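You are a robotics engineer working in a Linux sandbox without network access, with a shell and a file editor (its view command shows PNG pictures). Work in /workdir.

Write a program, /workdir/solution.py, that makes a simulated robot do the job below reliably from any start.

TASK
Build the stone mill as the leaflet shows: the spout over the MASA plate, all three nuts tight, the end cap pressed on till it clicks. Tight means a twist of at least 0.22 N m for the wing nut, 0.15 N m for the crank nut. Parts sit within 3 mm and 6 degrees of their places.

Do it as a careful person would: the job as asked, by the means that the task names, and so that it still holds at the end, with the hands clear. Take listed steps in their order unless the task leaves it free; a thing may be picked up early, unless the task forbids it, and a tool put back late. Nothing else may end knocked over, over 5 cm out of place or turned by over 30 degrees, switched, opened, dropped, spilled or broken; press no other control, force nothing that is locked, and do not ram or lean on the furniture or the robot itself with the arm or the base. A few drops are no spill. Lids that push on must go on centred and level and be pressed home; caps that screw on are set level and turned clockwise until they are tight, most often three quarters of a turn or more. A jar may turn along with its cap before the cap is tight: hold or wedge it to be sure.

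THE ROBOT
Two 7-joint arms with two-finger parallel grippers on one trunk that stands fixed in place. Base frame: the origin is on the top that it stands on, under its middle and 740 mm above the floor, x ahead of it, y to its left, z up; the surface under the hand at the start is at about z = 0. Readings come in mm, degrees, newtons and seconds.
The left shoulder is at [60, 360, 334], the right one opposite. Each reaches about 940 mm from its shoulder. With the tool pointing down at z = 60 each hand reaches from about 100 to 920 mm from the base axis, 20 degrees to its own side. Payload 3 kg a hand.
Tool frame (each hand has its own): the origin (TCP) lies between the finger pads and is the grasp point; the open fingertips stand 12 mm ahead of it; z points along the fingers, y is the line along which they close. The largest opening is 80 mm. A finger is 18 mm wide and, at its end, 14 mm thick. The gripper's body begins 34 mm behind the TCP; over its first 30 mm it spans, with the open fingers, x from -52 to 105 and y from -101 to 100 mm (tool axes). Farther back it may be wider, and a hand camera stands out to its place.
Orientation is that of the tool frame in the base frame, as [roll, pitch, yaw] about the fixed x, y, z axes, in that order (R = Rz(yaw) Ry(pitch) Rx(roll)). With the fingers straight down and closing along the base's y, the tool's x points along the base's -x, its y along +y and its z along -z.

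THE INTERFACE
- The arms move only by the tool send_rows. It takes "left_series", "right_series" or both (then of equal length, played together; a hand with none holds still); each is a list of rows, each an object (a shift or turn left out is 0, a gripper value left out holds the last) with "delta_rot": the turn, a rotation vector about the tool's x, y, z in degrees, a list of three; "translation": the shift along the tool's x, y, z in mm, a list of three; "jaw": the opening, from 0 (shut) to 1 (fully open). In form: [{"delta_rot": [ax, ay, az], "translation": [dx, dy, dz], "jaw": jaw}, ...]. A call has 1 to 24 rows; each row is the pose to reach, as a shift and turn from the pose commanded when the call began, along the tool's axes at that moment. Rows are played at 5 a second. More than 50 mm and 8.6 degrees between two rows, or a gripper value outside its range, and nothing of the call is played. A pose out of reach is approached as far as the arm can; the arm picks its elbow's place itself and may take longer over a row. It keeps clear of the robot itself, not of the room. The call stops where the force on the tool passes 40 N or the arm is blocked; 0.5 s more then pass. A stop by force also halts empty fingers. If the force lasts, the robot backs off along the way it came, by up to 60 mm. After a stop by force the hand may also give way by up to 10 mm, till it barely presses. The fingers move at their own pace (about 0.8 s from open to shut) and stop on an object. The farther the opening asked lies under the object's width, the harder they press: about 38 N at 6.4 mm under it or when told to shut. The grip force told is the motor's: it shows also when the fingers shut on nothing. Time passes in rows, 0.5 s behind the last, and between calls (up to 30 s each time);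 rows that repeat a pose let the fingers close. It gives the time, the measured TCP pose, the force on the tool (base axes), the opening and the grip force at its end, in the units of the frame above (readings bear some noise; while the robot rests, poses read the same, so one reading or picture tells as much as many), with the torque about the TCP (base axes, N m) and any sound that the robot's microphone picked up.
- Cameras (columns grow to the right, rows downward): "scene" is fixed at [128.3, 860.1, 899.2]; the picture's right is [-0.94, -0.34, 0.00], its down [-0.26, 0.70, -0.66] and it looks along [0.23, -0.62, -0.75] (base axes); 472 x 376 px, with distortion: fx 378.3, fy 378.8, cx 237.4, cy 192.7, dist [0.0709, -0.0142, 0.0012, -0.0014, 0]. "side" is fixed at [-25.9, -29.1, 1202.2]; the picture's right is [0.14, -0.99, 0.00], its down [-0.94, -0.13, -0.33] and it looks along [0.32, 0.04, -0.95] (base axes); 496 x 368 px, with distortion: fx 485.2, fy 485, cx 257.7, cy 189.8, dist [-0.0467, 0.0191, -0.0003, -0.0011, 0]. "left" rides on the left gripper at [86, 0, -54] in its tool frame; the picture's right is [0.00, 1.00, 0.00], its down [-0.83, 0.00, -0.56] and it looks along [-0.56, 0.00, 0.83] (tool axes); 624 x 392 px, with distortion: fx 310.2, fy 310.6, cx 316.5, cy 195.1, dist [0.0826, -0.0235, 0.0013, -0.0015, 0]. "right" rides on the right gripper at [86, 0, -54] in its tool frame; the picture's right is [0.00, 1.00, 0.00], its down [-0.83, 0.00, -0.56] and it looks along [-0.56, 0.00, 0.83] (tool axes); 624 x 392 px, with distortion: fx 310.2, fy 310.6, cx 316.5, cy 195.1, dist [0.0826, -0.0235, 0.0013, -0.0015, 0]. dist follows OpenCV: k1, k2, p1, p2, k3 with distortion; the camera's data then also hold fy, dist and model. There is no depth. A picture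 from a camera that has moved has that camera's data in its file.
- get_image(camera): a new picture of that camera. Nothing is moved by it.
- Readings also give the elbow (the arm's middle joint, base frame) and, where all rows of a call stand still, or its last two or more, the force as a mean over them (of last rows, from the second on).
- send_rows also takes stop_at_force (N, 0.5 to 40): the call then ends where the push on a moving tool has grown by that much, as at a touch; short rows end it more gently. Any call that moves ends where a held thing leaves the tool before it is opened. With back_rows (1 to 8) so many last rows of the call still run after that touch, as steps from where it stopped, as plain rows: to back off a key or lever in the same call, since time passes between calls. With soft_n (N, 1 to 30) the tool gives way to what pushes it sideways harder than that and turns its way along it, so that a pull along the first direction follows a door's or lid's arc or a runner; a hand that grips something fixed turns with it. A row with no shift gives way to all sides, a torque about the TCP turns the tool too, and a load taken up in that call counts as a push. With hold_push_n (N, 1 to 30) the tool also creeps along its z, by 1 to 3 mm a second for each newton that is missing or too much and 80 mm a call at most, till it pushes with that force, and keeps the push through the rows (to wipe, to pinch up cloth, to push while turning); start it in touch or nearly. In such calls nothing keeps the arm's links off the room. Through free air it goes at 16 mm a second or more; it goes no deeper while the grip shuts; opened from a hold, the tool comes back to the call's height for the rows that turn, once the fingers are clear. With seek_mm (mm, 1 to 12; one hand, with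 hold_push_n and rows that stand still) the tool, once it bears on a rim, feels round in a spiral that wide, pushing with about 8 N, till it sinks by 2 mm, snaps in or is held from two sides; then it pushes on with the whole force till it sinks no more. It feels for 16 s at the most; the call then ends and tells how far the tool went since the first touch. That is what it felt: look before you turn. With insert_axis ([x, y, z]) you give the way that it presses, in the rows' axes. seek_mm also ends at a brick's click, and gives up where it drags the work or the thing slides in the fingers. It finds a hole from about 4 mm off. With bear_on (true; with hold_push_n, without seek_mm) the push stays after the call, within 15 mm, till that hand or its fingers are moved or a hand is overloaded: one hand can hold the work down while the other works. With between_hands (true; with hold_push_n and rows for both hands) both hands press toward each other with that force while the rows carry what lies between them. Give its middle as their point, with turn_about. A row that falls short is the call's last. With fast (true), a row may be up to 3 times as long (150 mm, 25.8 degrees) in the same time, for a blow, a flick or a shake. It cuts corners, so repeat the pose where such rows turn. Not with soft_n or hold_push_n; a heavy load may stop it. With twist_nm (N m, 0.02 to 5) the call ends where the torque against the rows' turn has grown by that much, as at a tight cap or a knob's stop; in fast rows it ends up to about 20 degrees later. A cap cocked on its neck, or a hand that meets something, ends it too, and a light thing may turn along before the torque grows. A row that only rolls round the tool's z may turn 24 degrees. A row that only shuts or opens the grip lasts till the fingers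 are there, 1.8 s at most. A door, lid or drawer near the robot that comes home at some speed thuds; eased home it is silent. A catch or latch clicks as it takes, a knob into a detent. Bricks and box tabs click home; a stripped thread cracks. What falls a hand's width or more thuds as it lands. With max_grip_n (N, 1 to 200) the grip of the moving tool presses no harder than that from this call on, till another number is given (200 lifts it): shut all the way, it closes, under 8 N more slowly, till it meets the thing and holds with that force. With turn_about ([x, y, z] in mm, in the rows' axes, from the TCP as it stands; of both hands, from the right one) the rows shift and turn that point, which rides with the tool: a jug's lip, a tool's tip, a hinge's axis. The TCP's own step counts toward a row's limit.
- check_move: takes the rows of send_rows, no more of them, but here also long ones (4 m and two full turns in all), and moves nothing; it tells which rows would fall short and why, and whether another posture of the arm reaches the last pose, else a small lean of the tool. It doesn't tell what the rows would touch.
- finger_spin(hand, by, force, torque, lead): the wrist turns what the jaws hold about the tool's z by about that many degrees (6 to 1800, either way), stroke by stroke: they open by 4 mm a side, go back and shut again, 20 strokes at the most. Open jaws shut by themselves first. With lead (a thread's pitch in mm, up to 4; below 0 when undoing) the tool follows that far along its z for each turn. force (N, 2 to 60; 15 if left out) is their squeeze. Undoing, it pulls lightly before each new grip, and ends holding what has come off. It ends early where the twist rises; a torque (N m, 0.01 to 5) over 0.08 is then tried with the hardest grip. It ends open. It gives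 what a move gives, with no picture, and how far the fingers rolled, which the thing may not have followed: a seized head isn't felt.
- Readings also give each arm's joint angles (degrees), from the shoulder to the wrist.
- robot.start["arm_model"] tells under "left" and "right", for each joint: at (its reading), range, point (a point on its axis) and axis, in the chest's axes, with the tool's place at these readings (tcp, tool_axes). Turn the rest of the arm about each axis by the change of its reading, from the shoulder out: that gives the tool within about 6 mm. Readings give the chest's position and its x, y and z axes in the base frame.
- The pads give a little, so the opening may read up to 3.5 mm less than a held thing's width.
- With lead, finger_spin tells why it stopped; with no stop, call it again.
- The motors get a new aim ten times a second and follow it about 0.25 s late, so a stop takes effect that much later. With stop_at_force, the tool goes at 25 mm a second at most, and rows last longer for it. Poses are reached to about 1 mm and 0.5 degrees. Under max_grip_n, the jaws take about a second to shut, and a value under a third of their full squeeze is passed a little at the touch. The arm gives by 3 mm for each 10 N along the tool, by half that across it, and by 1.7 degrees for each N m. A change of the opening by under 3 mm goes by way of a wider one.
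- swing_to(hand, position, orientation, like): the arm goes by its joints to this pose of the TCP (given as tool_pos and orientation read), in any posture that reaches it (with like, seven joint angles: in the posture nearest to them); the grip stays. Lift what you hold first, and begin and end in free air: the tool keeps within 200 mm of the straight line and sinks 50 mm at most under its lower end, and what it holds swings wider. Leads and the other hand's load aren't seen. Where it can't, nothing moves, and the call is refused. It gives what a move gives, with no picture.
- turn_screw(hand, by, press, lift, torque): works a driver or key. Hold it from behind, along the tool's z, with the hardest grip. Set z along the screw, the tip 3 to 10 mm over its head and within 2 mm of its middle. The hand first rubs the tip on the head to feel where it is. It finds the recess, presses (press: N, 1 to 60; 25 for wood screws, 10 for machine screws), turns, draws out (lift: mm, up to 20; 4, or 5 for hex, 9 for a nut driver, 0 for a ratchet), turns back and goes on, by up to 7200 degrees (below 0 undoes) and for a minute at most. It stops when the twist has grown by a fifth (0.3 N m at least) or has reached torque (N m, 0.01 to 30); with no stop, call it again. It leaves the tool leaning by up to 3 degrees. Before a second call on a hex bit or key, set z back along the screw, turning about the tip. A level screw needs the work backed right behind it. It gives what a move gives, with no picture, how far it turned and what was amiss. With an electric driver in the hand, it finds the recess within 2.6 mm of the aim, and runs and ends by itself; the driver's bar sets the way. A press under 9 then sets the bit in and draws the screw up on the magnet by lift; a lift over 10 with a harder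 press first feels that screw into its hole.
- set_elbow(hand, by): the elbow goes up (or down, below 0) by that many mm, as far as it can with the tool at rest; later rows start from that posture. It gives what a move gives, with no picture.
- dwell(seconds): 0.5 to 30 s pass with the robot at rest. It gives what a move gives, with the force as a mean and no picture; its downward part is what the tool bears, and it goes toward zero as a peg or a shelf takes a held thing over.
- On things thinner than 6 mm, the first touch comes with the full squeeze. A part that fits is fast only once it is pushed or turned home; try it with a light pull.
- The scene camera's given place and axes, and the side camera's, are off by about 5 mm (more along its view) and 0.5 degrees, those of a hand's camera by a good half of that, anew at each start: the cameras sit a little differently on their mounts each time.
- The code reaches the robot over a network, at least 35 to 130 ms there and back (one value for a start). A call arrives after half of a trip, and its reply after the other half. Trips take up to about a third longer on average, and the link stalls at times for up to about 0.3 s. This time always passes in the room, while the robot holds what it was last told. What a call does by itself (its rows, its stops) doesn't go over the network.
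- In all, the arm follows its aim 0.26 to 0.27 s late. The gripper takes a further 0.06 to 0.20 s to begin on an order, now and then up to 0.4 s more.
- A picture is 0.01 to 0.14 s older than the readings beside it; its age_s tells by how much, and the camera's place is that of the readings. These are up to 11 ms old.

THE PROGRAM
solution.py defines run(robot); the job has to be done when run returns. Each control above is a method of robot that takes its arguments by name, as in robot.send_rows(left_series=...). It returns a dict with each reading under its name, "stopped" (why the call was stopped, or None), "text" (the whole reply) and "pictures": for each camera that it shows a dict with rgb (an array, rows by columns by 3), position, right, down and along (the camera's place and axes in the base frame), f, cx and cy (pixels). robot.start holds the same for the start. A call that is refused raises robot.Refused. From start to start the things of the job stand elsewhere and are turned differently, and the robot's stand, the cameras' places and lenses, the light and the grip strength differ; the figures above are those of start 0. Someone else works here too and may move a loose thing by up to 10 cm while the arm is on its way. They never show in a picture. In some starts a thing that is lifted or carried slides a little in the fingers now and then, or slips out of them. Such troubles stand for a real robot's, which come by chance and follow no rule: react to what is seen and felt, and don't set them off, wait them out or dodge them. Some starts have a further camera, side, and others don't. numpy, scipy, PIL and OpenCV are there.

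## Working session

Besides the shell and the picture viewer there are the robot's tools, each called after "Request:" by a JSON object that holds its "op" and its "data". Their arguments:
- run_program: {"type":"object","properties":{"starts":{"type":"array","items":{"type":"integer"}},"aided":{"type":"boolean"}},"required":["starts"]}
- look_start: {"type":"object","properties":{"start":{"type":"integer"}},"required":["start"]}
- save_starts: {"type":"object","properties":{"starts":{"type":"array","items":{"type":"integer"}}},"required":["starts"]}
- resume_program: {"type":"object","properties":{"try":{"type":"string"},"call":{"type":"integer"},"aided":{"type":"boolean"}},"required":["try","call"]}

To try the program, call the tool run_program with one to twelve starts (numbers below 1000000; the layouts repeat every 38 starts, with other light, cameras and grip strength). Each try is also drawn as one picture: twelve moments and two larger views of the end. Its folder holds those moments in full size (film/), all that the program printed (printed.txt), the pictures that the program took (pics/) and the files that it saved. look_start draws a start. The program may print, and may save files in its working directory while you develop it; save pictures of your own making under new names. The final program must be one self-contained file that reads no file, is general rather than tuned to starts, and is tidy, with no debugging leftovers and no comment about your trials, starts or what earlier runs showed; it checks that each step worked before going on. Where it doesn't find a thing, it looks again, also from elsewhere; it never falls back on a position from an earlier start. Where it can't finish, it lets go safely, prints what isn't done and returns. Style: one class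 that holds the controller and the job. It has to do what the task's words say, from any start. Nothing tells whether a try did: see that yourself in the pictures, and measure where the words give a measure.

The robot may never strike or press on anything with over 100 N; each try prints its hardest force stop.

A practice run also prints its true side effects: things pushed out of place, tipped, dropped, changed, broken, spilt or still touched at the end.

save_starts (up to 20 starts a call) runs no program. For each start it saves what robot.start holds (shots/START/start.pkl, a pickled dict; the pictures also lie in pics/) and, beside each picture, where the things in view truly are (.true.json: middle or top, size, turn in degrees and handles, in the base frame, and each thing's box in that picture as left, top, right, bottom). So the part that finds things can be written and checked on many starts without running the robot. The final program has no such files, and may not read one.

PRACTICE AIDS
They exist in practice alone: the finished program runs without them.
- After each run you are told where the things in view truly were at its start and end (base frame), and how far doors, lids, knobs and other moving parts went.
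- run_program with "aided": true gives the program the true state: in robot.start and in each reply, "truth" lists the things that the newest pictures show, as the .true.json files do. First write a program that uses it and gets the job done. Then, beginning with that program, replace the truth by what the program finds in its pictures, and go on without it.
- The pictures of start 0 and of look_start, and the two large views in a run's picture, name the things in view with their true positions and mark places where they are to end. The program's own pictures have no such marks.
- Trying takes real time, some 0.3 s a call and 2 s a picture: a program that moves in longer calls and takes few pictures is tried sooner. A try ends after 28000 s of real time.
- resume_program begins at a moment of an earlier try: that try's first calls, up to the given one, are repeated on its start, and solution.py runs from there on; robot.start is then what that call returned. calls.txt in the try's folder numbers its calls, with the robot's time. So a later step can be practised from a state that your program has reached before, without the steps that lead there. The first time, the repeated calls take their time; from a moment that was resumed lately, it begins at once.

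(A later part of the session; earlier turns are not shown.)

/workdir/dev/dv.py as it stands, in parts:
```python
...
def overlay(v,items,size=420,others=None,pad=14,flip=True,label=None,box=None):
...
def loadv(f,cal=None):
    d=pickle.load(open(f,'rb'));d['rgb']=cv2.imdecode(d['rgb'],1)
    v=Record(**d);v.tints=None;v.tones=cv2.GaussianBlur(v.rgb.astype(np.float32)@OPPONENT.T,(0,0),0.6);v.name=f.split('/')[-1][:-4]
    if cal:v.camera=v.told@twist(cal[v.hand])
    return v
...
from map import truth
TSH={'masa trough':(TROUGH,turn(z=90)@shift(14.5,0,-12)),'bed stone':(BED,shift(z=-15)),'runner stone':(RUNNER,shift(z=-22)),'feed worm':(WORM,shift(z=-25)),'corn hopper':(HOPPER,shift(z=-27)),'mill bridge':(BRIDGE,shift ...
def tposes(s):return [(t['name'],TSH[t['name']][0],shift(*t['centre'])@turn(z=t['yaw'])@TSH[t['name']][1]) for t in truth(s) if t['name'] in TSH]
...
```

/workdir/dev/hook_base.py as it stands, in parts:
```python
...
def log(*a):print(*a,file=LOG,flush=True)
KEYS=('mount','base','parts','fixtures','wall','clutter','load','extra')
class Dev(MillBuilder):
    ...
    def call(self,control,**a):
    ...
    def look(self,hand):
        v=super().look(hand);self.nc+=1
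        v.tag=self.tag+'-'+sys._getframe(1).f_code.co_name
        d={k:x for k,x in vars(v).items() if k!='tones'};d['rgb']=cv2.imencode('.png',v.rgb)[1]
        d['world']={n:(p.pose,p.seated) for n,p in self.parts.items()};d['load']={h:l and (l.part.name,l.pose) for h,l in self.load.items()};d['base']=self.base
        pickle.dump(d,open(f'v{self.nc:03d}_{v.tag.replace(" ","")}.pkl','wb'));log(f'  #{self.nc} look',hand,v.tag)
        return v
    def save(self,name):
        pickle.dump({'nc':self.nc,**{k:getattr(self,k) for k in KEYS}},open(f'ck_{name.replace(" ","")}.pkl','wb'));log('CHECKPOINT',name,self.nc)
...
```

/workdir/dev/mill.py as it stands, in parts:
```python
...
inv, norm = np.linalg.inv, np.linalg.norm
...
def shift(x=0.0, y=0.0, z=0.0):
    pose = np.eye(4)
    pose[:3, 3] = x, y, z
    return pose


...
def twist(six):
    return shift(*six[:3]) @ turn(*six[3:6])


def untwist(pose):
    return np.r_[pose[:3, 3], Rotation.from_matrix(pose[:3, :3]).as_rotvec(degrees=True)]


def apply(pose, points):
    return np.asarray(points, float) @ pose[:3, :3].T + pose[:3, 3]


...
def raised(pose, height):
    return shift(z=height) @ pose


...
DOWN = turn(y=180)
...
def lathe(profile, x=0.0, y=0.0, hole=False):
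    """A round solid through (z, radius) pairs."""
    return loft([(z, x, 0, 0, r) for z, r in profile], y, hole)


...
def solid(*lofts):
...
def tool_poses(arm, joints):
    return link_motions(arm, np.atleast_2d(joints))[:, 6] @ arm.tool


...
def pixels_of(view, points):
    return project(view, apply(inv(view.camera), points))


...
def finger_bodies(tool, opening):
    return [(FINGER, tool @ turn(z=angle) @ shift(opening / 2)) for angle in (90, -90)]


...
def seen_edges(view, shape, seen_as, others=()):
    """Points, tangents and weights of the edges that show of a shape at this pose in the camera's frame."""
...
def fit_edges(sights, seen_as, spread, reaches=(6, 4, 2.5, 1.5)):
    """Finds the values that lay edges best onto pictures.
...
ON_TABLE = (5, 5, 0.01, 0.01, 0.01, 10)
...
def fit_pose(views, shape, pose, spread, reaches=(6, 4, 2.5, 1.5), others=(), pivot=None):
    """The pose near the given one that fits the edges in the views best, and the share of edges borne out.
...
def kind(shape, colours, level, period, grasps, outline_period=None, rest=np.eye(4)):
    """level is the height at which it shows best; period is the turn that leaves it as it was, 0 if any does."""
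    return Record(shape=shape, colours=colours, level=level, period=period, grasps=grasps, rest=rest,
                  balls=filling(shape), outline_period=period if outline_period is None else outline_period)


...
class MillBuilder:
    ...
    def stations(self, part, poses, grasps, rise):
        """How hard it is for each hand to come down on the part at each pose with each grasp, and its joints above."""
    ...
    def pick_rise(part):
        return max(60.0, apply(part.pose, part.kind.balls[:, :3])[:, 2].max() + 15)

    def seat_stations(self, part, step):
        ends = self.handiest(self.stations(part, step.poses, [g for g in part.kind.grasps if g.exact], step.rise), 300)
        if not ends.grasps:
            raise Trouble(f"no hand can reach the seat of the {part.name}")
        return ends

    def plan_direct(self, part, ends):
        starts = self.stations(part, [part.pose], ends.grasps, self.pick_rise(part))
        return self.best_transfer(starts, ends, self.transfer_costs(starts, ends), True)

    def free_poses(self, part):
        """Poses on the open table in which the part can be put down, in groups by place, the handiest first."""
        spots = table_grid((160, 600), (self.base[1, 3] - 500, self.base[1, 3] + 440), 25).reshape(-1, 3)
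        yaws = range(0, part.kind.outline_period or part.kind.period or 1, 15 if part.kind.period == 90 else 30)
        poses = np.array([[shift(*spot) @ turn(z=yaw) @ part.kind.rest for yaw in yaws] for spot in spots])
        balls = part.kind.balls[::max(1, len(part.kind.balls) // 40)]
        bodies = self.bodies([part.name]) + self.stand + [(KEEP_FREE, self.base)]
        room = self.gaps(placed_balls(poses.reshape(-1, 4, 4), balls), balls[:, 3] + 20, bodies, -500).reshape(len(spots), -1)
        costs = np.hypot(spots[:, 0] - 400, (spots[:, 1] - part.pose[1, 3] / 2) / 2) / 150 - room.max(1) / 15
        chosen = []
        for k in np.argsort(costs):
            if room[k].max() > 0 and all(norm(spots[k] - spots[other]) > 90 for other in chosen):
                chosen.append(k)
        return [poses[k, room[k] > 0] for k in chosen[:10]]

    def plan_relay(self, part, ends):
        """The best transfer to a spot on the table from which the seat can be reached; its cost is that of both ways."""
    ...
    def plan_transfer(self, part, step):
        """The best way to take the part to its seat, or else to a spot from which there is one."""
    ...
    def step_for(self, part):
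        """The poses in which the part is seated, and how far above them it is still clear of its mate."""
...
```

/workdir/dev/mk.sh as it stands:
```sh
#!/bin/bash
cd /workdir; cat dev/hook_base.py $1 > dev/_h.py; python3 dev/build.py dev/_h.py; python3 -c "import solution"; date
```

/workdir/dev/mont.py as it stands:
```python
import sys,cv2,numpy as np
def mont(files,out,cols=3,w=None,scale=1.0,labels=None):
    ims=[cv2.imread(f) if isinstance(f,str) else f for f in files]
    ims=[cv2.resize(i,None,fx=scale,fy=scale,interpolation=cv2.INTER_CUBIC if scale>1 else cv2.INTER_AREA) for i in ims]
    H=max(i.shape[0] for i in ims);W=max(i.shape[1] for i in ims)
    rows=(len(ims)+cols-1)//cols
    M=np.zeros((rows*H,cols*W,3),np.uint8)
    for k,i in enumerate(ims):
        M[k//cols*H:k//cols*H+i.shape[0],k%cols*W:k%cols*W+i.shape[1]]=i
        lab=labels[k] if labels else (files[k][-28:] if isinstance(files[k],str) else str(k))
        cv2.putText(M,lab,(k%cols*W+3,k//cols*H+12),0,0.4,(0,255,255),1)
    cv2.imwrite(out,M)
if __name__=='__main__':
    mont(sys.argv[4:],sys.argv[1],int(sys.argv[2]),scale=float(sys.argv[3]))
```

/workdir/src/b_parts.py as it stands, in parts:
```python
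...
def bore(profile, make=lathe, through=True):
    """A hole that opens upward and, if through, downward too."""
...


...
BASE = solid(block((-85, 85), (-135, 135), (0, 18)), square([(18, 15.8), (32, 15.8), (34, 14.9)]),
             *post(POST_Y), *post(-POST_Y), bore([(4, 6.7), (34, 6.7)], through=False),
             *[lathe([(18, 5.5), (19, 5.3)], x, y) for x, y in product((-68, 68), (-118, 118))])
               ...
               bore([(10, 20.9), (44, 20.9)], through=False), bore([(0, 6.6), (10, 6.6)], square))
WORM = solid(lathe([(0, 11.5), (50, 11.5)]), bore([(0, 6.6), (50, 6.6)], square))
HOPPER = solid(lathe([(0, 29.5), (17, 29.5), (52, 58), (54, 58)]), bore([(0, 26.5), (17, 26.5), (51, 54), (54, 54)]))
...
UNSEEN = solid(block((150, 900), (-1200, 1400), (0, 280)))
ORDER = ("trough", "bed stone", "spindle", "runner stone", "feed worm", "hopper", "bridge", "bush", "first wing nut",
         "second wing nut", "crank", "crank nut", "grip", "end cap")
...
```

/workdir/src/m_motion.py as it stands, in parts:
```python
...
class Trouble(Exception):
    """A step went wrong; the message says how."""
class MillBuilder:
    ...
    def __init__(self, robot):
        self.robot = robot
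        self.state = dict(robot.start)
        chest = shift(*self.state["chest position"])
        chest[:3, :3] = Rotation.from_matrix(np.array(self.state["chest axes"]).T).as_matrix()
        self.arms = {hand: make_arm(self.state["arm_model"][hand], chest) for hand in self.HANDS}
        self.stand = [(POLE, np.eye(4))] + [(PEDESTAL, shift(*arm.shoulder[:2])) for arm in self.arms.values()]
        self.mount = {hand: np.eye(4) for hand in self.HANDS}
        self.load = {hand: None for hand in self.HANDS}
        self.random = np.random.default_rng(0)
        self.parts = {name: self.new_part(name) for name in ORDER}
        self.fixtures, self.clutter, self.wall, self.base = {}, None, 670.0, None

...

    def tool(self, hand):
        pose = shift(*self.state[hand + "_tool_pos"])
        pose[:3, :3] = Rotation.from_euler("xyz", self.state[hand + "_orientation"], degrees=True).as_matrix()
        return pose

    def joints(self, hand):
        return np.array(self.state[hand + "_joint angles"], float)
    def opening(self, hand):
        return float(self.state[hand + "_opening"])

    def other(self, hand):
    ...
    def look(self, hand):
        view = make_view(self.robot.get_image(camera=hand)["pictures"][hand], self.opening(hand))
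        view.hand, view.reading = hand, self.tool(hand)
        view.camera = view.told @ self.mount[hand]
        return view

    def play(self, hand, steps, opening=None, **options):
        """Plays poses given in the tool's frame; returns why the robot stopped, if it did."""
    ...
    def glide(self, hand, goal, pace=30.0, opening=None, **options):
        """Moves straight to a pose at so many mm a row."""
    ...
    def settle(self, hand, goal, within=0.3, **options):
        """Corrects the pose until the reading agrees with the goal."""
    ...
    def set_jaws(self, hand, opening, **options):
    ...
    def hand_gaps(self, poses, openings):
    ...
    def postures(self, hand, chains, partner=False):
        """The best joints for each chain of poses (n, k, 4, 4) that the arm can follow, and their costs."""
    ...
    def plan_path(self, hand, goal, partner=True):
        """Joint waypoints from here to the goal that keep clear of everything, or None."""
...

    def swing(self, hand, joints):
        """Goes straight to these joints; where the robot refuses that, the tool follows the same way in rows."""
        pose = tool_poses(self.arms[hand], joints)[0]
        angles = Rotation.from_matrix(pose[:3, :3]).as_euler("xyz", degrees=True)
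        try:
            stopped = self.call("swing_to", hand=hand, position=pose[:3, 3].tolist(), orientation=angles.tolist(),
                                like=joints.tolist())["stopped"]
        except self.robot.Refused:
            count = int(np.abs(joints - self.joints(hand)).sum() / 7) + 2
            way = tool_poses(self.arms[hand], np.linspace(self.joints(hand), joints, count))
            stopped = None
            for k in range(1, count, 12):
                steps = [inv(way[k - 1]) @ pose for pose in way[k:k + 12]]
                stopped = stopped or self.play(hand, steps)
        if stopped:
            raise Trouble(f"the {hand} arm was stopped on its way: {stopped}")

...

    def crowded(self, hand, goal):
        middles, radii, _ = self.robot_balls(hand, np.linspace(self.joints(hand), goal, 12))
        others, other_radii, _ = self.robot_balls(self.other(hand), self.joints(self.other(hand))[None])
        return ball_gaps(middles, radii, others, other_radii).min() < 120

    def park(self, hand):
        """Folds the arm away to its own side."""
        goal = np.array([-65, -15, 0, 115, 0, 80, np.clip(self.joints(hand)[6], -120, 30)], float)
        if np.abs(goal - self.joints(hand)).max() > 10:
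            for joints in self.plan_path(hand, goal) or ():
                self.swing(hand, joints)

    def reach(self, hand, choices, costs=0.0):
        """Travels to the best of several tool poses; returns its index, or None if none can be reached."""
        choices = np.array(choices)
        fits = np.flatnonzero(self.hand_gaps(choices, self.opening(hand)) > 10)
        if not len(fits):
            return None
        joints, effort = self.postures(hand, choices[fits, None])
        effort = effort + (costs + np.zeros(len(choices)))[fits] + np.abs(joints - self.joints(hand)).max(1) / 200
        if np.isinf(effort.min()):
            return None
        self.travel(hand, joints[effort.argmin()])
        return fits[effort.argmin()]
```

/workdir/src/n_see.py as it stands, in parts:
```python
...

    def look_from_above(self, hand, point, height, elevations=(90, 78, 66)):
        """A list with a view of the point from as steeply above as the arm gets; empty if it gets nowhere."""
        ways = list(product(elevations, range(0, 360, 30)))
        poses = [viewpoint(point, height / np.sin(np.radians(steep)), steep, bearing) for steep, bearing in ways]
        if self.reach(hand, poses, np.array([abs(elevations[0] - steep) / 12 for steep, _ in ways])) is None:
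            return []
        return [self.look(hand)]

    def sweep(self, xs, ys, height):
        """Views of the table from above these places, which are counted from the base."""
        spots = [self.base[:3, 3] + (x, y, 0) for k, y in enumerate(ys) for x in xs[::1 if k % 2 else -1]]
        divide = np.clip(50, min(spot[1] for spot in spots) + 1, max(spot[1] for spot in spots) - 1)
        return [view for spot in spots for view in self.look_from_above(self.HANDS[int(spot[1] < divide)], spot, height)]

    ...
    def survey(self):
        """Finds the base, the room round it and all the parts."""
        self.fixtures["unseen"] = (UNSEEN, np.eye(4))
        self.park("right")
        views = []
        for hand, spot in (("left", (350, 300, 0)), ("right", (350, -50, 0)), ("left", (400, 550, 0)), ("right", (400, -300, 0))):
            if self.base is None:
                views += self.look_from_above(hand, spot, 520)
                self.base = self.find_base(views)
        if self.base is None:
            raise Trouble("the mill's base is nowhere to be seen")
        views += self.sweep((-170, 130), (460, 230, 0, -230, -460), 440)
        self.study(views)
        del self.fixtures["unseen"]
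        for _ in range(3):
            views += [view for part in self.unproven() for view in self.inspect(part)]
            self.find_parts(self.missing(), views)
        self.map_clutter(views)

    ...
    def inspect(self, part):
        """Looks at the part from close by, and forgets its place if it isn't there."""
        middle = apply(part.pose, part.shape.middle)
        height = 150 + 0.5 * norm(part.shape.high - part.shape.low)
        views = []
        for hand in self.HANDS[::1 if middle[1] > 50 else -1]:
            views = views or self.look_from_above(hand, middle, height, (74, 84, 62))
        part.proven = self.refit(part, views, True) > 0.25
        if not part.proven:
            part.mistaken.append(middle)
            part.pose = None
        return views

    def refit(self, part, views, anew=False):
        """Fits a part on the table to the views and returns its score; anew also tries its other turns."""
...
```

```bash
cd /workdir && cat > dev/t19.py <<'EOF'
from dv import *
NM={'masa trough':'trough','mill spindle':'spindle','corn hopper':'hopper','mill bridge':'bridge','bearing bush':'bush','mill crank':'crank','crank grip':'grip'}
ims=[]
for k in sys.argv[1:]:
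  for s in (1,2,4,9,12,16,17):
    for f in glob.glob(f'runs/009_start{s}/v*_{k.replace(" ","")}-*.pkl')[:1]:
        v=loadv(f);n,sh,T=[t for t in tposes(s) if NM.get(t[0],t[0])==k][0]
        T,sup=fit_pose([v],sh,T,ON_TABLE)
        ims.append(overlay(v,[(sh,T)],260,label=f'{s} {sup:.2f}'))
        ims.append(overlay(v,[(sh,T@shift(z=900))],260,box=pixels_of(v,apply(T,list(product(*zip(sh.low,sh.high)))))))
mont(ims[::2]+ims[1::2],'v/a.png',7)
EOF
python3 dev/t19.py "feed worm" grip
```

```text
(no output)
```

View /workdir/v/a.png

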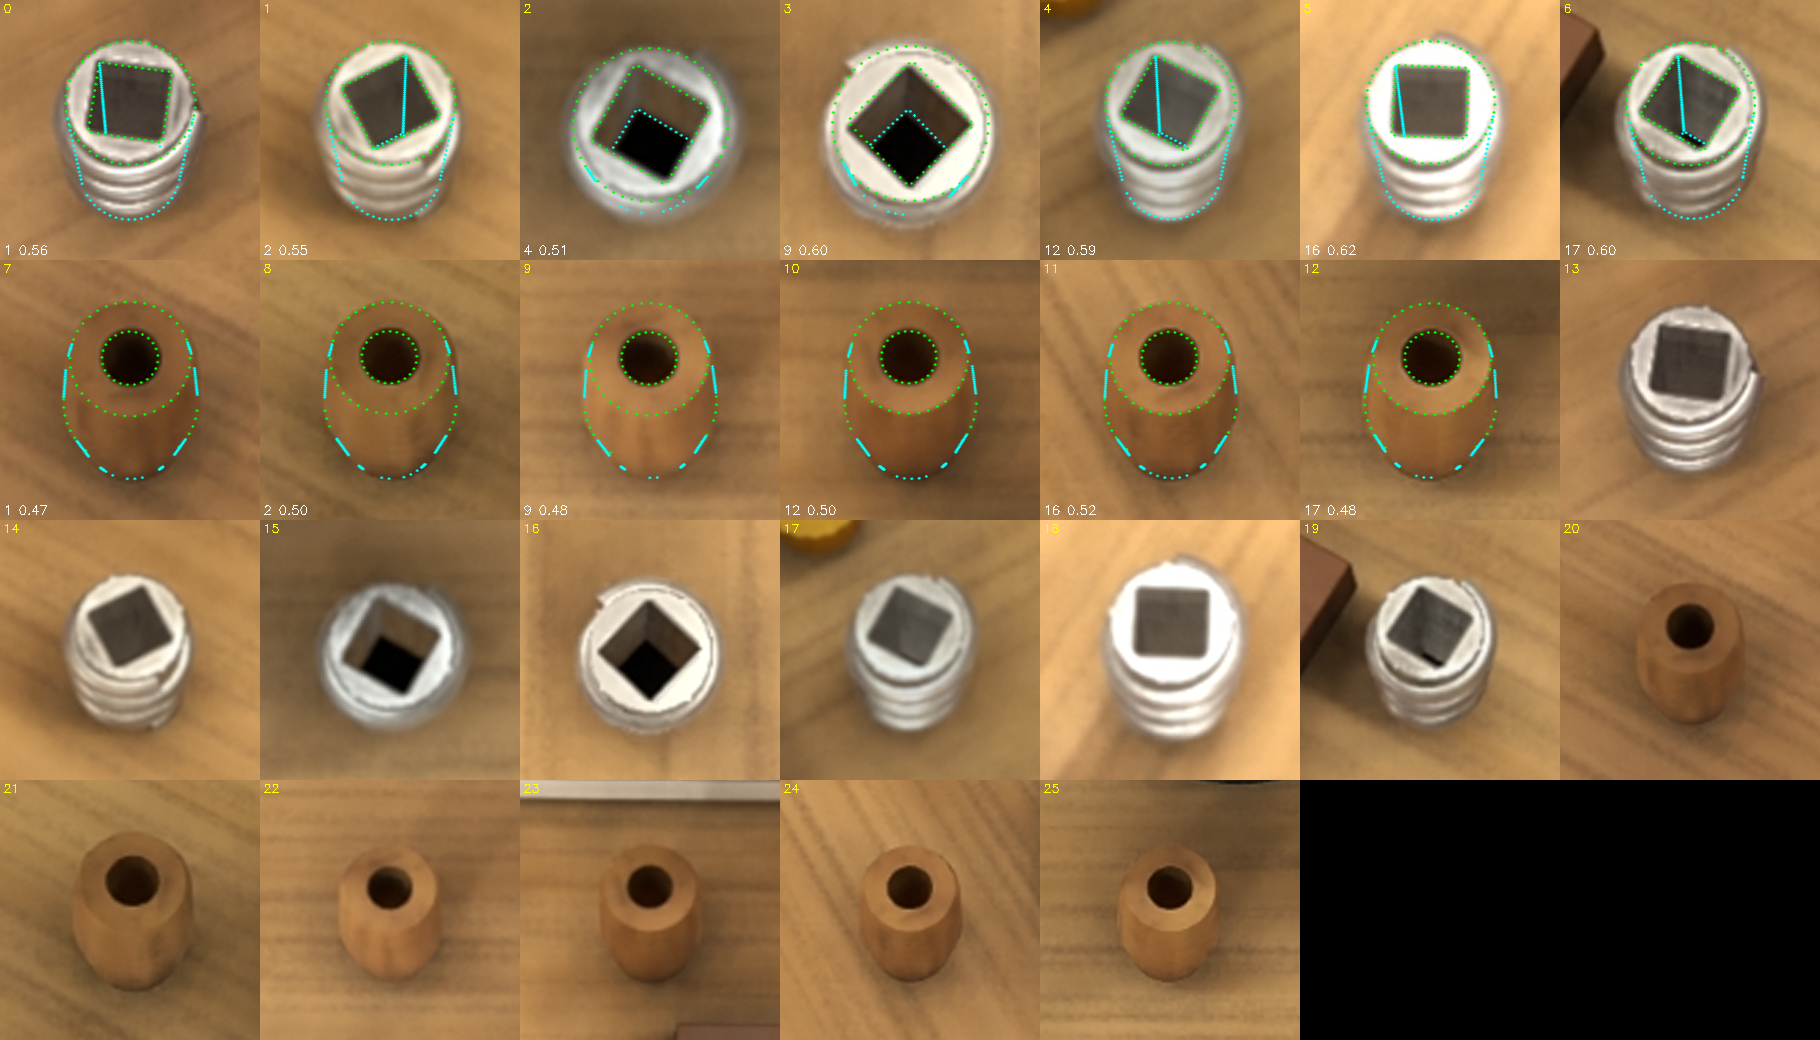

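```bash
cd /workdir && python3 - <<'EOF'
p='src/b_parts.py';s=open(p).read()
s=s.replace("WORM = solid(lathe([(0, 11.5), (50, 11.5)]), bore([(0, 6.6), (50, 6.6)], square))","WORM = solid(lathe([(0, 12.4), (44, 12.4)]), lathe([(44, 10.7), (50, 10.7)]), bore([(0, 6.5), (50, 6.5)], square))")
open(p,'w').write(s)

p='src/m_motion.py';s=open(p).read()
s=s.replace('''        self.load = {hand: None''','''        self.bias = {hand: np.eye(4) for hand in self.HANDS}
        self.load = {hand: None''')
s=s.replace('''    def tool(self, hand):
        pose = shift''','''    def tool(self, hand):
        """The tool's pose, as the hand's camera last bore it out."""
        return self.reading(hand) @ self.bias[hand]

    def reading(self, hand):
        pose = shift''')
s=s.replace('''        view.hand, view.reading = hand, self.tool(hand)
        view.camera = view.told @ self.mount[hand]
''','''        view.hand, view.reading = hand, self.reading(hand)
        view.camera = view.told @ self.mount[hand]
        self.bias[hand] = inv(view.reading) @ view.tool
''')
a=s.index("    def swing(self");b=s.index("    def crowded")
s=s[:a]+'''    def swing(self, hand, goal):
        """Goes straight to these joints, in legs so plain that the robot takes that very way; tells if it got there."""
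        way = np.linspace(self.joints(hand), goal, int(np.abs(goal - self.joints(hand)).max() / 3) + 2)
        poses = tool_poses(self.arms[hand], way)
        places, at = poses[:, :3, 3], 0
        while at < len(way) - 1:
            end = at + 1
            for k in range(at + 2, len(way)):
                leg = places[at:k + 1]
                if (k - at > (12 if leg[:, 2].min() < 300 else 30) or leg[:, 2].min() < min(leg[0, 2], leg[-1, 2]) - 20
                        or norm(leg - np.linspace(leg[0], leg[-1], len(leg)), axis=1).max() > 90):
                    break
                end = k
            angles = Rotation.from_matrix(poses[end, :3, :3]).as_euler("xyz", degrees=True)
            try:
                stopped = self.call("swing_to", hand=hand, position=places[end].tolist(), orientation=angles.tolist(),
                                    like=way[end].tolist())["stopped"]
            except self.robot.Refused:
                end = min(end, at + 8)
                fine = tool_poses(self.arms[hand], np.linspace(way[at], way[end], 3 * (end - at) + 1))
                stopped = self.play(hand, inv(fine[0]) @ fine[1:])
            if stopped:
                raise Trouble(f"the {hand} arm was stopped on its way: {stopped}")
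            if np.abs(self.joints(hand) - way[end]).max() > 5:
                return False
            at = end
        return True

    def travel(self, hand, goal):
        """Takes the arm to these joints, first sending the other arm away if it is near."""
        if not self.load[self.other(hand)] and self.crowded(hand, goal):
            self.park(self.other(hand))
        pose = tool_poses(self.arms[hand], goal)[0]
        for _ in range(5):
            path = self.plan_path(hand, goal)
            if path is None:
                break
            if all(self.swing(hand, joints) for joints in path) or norm(untwist(inv(self.reading(hand)) @ pose)) < 3:
                return
        raise Trouble(f"there is no free way for the {hand} arm")

'''+s[b:]
s=s.replace('''            for joints in self.plan_path(hand, goal) or ():
                self.swing(hand, joints)
''','''            all(self.swing(hand, joints) for joints in self.plan_path(hand, goal) or ())
''')
a=s.index("    def reach(self")
s=s[:a]+'''    def reach(self, hands, choices, costs):
        """Takes the best suited of the hands to the best of several tool poses; returns that hand, if any gets there."""
        choices, ways = np.array(choices), []
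        for hand in hands:
            room = self.hand_gaps(choices, self.opening(hand))
            fits = np.flatnonzero(room > 10)
            if len(fits):
                joints, effort = self.postures(hand, choices[fits, None])
                effort += costs[fits] + (40 - room[fits]) / 20 + np.abs(joints - self.joints(hand)).max(1) / 100
                ways.append((effort.min(), hand, joints[effort.argmin()]))
        effort, hand, joints = min(ways, key=lambda way: way[0], default=(np.inf, None, None))
        if np.isinf(effort):
            return None
        self.travel(hand, joints)
        return hand
'''
open(p,'w').write(s)

p='src/n_see.py';s=open(p).read()
s=s.replace("def look_from_above(self, hand, point,","def look_from_above(self, hands, point,")
s=s.replace('''        if self.reach(hand, poses, np.array([abs(elevations[0] - steep) / 12 for steep, _ in ways])) is None:
            return []
        return [self.look(hand)]''','''        hand = self.reach(hands, poses, np.array([abs(elevations[0] - steep) / 12 for steep, _ in ways]))
        return [self.look(hand)] if hand else []''')
s=s.replace("self.look_from_above(self.HANDS[int(spot[1] < divide)], spot","self.look_from_above([self.HANDS[int(spot[1] < divide)]], spot")
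s=s.replace("self.look_from_above(hand, spot, 520)","self.look_from_above([hand], spot, 520)")
s=s.replace('''        height = 150 + 0.5 * norm(part.shape.high - part.shape.low)
        views = []
        for hand in self.HANDS[::1 if middle[1] > 50 else -1]:
            views = views or self.look_from_above(hand, middle, height, (74, 84, 62))
        part.proven = self.refit(part, views, True) > 0.25''','''        height = 190 + 0.3 * norm(part.shape.high - part.shape.low)
        views = self.look_from_above(self.HANDS, middle, height, (74, 84, 62))
        part.proven = self.refit(part, views, True) > 0.19''')
open(p,'w').write(s)
EOF
cat > src/q_work.py <<'EOF'

    # ------------------------------------------------------------ taking and putting

    def held_body(self, view):
        load = self.load[view.hand]
        return [(load.part.shape, view.tool @ load.pose)] if load else []

    def localise(self, view):
        """Corrects the view's and the tool's pose by where the mill shows in the view."""
        bodies = [(BASE, self.base)] + [(part.shape, part.pose) for part in self.parts.values()
                                        if part.seated and part.sort in ("trough", "bed stone", "bridge")]
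        screens = self.bodies() + self.held_body(view) + finger_bodies(view.tool, view.opening)
        sights = [(view, *seen_edges(view, shape, inv(view.camera) @ pose, [body for body in screens if body[1] is not pose]))
                  for shape, pose in bodies]
        poses, pivot = np.array([pose for _, pose in bodies]), shift(*view.tool[:3, 3])

        def drift(values):
            return pivot @ twist(values) @ inv(pivot)

        values, support = fit_edges(sights, lambda six: inv(view.camera) @ drift(six) @ poses,
                                    (1, 1, 1, 0.15, 0.15, 0.15), (5, 3, 2, 1.5))
        self.note("drift", values, support)
        view.camera, view.tool = inv(drift(values)) @ view.camera, inv(drift(values)) @ view.tool
        self.bias[view.hand] = inv(view.reading) @ view.tool

    def note(self, *what):
        pass

    def fit_held(self, view, pose, reaches):
        """The held part's pose in the tool's frame that suits the view best, and its support."""
        part = self.load[view.hand].part
        fitted, support = fit_pose([view], part.shape, view.tool @ pose, (2, 0.5, 2, 1.5, 4, 1.5), reaches, pivot=view.tool)
        return inv(view.tool) @ fitted, support

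    def check_hold(self, view):
        """Follows the held part where it has slid in the fingers."""
        load = self.load[view.hand]
        seen, support = self.fit_held(view, load.seen, (8, 5, 2.5, 1.5))
        self.note("slid", untwist(seen @ inv(load.seen)), support, load.support)
        load.pose, load.seen = seen @ inv(load.seen) @ load.pose, seen

    def pick(self, part, move):
        hand, grasp = move.hand, move.grasp
        self.set_jaws(hand, grasp.opening)
        self.travel(hand, move.pick_joints)
        rise, before = self.pick_rise(part), part.pose
        score = self.refit(part, [self.look(hand)])
        self.note("hover fit", untwist(inv(before) @ part.pose), score)
        goal = part.pose @ grasp.pose
        self.glide(hand, raised(goal, rise))
        stopped = self.glide(hand, goal, 8, stop_at_force=6)
        self.settle(hand, goal, stop_at_force=6)
        self.set_jaws(hand, 0)
        view, before = self.look(hand), part.pose
        score = self.refit(part, [view])
        self.note("closed fit", untwist(inv(before) @ part.pose), score, self.opening(hand), grasp.width)
        load = self.load[hand] = Record(part=part, pose=inv(view.tool) @ part.pose, grasp=grasp, opening=self.opening(hand))
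        load.seen, load.support = self.fit_held(view, load.pose, (2.5, 1.5))
        self.note("grasp", untwist(load.pose @ grasp.pose), untwist(load.seen @ inv(load.pose)))
        self.glide(hand, raised(self.tool(hand), rise), 12)

    def holding(self, hand, pose):
        """The tool pose that puts the held part at this pose."""
        return pose @ inv(self.load[hand].pose)

    def release(self, hand, rise):
        load = self.load[hand]
        load.part.pose = self.tool(hand) @ load.pose
        self.set_jaws(hand, load.grasp.opening)
        self.load[hand] = None
        self.glide(hand, raised(self.tool(hand), rise), 15)

    def put_down(self, part, move):
        hand = move.hand
        self.travel(hand, move.place_joints)
        self.check_hold(self.look(hand))
        self.glide(hand, self.holding(hand, raised(move.pose, 12)), 15)
        self.glide(hand, self.holding(hand, raised(move.pose, -1.5)), 1.5, stop_at_force=3)
        self.release(hand, self.pick_rise(Record(pose=move.pose, kind=part.kind)))
        part.pose = move.pose
        part.relays += 1
        score = self.refit(part, [self.look(hand)])
        self.note("put down", untwist(inv(move.pose) @ part.pose), score)

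    def sight_mate(self, part, view):
        """Fits the lean and turn of what the held part is to go on."""
        spindle, crank = self.parts["spindle"], self.parts["crank"]
        if crank.seated:
            mate, spread = crank, (0.5, 0.5, 0.3, 0.7, 0.7, 10)
        elif spindle.seated:
            mate, spread = spindle, (0.3, 0.3, 0.1, 1.5, 1.5, 5)
        else:
            return
        before = mate.pose
        mate.pose, support = fit_pose([view], mate.shape, mate.pose, spread, (12, 6, 3, 1.5),
                                      self.bodies([mate.name]) + self.held_body(view))
        self.note("mate", untwist(inv(before) @ mate.pose), untwist(inv(self.base) @ mate.pose), support)

    def lower(self, hand, pose, pace, force):
        """Lowers the held part toward a pose until it meets something; returns how far above it the part stays."""
        self.glide(hand, self.holding(hand, pose), pace, stop_at_force=force)
        return (self.tool(hand) @ self.load[hand].pose)[2, 3] - pose[2, 3]

    def seek(self, hand, width, force):
        down = -self.tool(hand)[2, :3]
        return self.play(hand, [np.eye(4)] * 4, hold_push_n=force, seek_mm=width, insert_axis=down.tolist())

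    def seat(self, part, move):
        hand = move.hand
        self.travel(hand, move.place_joints)
        for _ in range(2):
            view = self.look(hand)
            self.localise(view)
            self.check_hold(view)
            self.sight_mate(part, view)
            step = self.step_for(part)
            seat = min(step.poses, key=lambda pose: norm(untwist(inv(move.pose) @ pose)))
            above = step.entry + 4 - seat[2, 3]
            self.glide(hand, self.holding(hand, seat @ shift(z=above)), 10)
            self.settle(hand, self.holding(hand, seat @ shift(z=above)), 0.2)
        for _ in range(4):
            left = self.lower(hand, seat @ shift(z=-2), 2, 6) - 2
            self.note("left", left)
            if left < 1.5:
                break
            self.seek(hand, 3, 10)
        self.note("seated at", untwist(inv(self.base) @ self.tool(hand) @ self.load[hand].pose))
        return step, seat

    def finish(self, part, move, step, seat):
        hand = move.hand
        self.release(hand, step.rise)
        part.pose, part.seated = raised(part.pose, -step.short), True
        view = self.look(hand)
        self.localise(view)
        pose, support = fit_pose([view], part.shape, part.pose, (1.5, 1.5, 1.5, 1, 1, 3), others=self.bodies([part.name]))
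        self.note("lies at", untwist(inv(self.base) @ pose), support)
        part.pose = pose

    def fit_part(self, part):
        while True:
            move = self.plan_transfer(part, self.step_for(part))
            self.note("plan", part.name, move.hand, move.final, move.cost, untwist(move.grasp.pose @ DOWN))
            self.pick(part, move)
            if move.final:
                break
            self.put_down(part, move)
        self.finish(part, move, *self.seat(part, move))

    def hold_cost(self, part):
        starts = self.stations(part, [part.pose], part.kind.grasps, self.pick_rise(part))
        return (starts.costs + [grasp.cost for grasp in starts.grasps]).min()

    def make_room(self):
        """Moves aside those parts which the growing mill would put out of reach."""
        places, later = [part.pose for part in self.parts.values()], []
        for part in self.parts.values():
            step = self.step_for(part)
            if norm(apply(part.pose, part.shape.middle)[:2] - self.base[:2, 3]) < 300 and part.sort != "trough":
                ends = self.seat_stations(part, step)
                cost = self.plan_direct(part, ends).cost - ends.costs.min() if part.sort == "spindle" else self.hold_cost(part)
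                later.append((part, ends, cost))
            part.pose, part.seated = step.poses[0], True
        for part, place in zip(self.parts.values(), places):
            part.pose, part.seated = place, False
        for part, ends, cost in later:
            self.note("room", part.name, cost, self.hold_cost(part))
            if cost > max(self.hold_cost(part) + 2, 5):
                move = self.plan_relay(part, ends)
                if np.isfinite(move.cost):
                    self.pick(part, move)
                    self.put_down(part, move)
EOF
python3 - <<'EOF'
p='/workdir/dev/hook_base.py';s=open(p).read()
s=s.replace("KEYS=('mount',","KEYS=('mount','bias',")
s+='''    def note(self,*a):log('   ',*[np.round(x,2).tolist() if isinstance(x,(np.ndarray,float,np.floating)) else x for x in a])
    def fit_part(self,part):
        self.tag=part.name;log('PART',part.name);super().fit_part(part);self.save(part.name)
'''
open(p,'w').write(s)
EOF
cat > dev/h5.py <<'EOF'
def run(robot):
    b=Dev(robot)
    try:
        b.survey();b.save('survey');b.tag='room';b.make_room();b.save('room')
        for n in ORDER[:8]:b.fit_part(b.parts[n])
    except Exception:log(traceback.format_exc());print('ERR')
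EOF
dev/mk.sh dev/h5.py
```

```text
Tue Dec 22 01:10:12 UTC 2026
```

Request:
{"op": "run_program", "data": {"starts": [1,4]}}

```text
start 1: the program ran to its end; ended at 206 s after 101 calls; force stops 0; side effects: none; picture: runs/012_start1/film.png
truly, at the start (base frame, mm): masa trough middle [271.0, 383.0, 12.0], turned 66.0 degrees; bed stone middle [554.0, 335.0, 15.0], turned 154.0 degrees; mill spindle middle [210.0, 45.0, 6.0], turned 95.0 degrees; runner stone middle [450.0, -271.0, 22.0], turned -108.0 degrees; feed worm middle [400.0, 226.0, 25.0], turned -128.0 degrees; corn hopper middle [293.0, -200.0, 27.0], turned 174.0 degrees; mill bridge middle [568.0, -404.0, 6.0], turned 85.0 degrees; bearing bush middle [119.0, -163.0, 11.0], turned -79.0 degrees; mill crank middle [197.0, -157.0, 37.0], turned -87.0 degrees; crank grip middle [423.0, 402.0, 28.0], turned -129.0 degrees; wing nut middle [137.0, 46.0, 11.0], turned 134.0 degrees; wing nut middle [279.0, 220.0, 11.0], turned -118.0 degrees; crank nut middle [123.0, -8.0, 8.0], turned -14.0 degrees; end cap middle [189.0, 197.0, 8.0], turned -177.0 degrees; stone mill leaflet middle [589.0, 26.0, 133.0], turned -90.0 degrees
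truly, at the end (base frame, mm): masa trough middle [271.0, 383.0, 12.0], turned 66.0 degrees; bed stone middle [554.0, 335.0, 15.0], turned 154.0 degrees; mill spindle middle [210.0, 45.0, 6.0], turned 95.0 degrees; runner stone middle [450.0, -271.0, 22.0], turned -108.0 degrees; feed worm middle [400.0, 226.0, 25.0], turned -128.0 degrees; corn hopper middle [293.0, -200.0, 27.0], turned 174.0 degrees; mill bridge middle [568.0, -404.0, 6.0], turned 85.0 degrees; bearing bush middle [119.0, -163.0, 11.0], turned -79.0 degrees; mill crank middle [197.0, -157.0, 37.0], turned -87.0 degrees; crank grip middle [423.0, 402.0, 28.0], turned -129.0 degrees; wing nut middle [137.0, 46.0, 11.0], turned 134.0 degrees; wing nut middle [279.0, 220.0, 11.0], turned -118.0 degrees; crank nut middle [123.0, -8.0, 8.0], turned -14.0 degrees; end cap middle [189.0, 197.0, 8.0], turned -177.0 degrees; narrow divider middle [365.0, -476.0, 48.0], turned 0.0 degrees; wide divider middle [365.0, -524.0, 48.0], turned 0.0 degrees
ERR

start 4: the program ran to its end; ended at 172 s after 81 calls; force stops 0; side effects: none; picture: runs/012_start4/film.png
truly, at the start (base frame, mm): masa trough middle [341.0, 384.0, 12.0], turned -92.0 degrees; bed stone middle [603.0, 454.0, 15.0], turned -42.0 degrees; mill spindle middle [231.0, 25.0, 6.0], turned 100.0 degrees; runner stone middle [493.0, -194.0, 22.0], turned -86.0 degrees; feed worm middle [263.0, -314.0, 25.0], turned -30.0 degrees; corn hopper middle [344.0, -169.0, 27.0], turned 5.0 degrees; mill bridge middle [529.0, -341.0, 6.0], turned -13.0 degrees; bearing bush middle [654.0, -178.0, 11.0], turned 146.0 degrees; mill crank middle [153.0, -249.0, 37.0], turned 38.0 degrees; crank grip middle [354.0,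 233.0, 28.0], turned 52.0 degrees; wing nut middle [120.0, 160.0, 11.0], turned 170.0 degrees; wing nut middle [328.0, 540.0, 11.0], turned 98.0 degrees; crank nut middle [134.0, -114.0, 8.0], turned 66.0 degrees; end cap middle [196.0, 372.0, 8.0], turned -116.0 degrees; stone mill leaflet middle [631.0, 87.0, 133.0], turned -91.0 degrees; narrow divider middle [415.0, -426.0, 48.0], turned 0.0 degrees
truly, at the end (base frame, mm): masa trough middle [341.0, 384.0, 12.0], turned -92.0 degrees; bed stone middle [603.0, 454.0, 15.0], turned -42.0 degrees; mill spindle middle [231.0, 25.0, 6.0], turned 100.0 degrees; runner stone middle [493.0, -194.0, 22.0], turned -86.0 degrees; feed worm middle [263.0, -314.0, 25.0], turned -30.0 degrees; corn hopper middle [344.0, -169.0, 27.0], turned 5.0 degrees; mill bridge middle [529.0, -341.0, 6.0], turned -13.0 degrees; bearing bush middle [654.0, -178.0, 11.0], turned 146.0 degrees; mill crank middle [153.0, -249.0, 37.0], turned 38.0 degrees; crank grip middle [354.0, 233.0, 28.0], turned 52.0 degrees; wing nut middle [120.0, 160.0, 11.0], turned 170.0 degrees; wing nut middle [328.0, 540.0, 11.0], turned 98.0 degrees; crank nut middle [134.0, -114.0, 8.0], turned 66.0 degrees; end cap middle [196.0, 372.0, 8.0], turned -116.0 degrees; narrow divider middle [415.0, -426.0, 48.0], turned 0.0 degrees; wide divider middle [415.0, -474.0, 48.0], turned 0.0 degrees
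ERR
```

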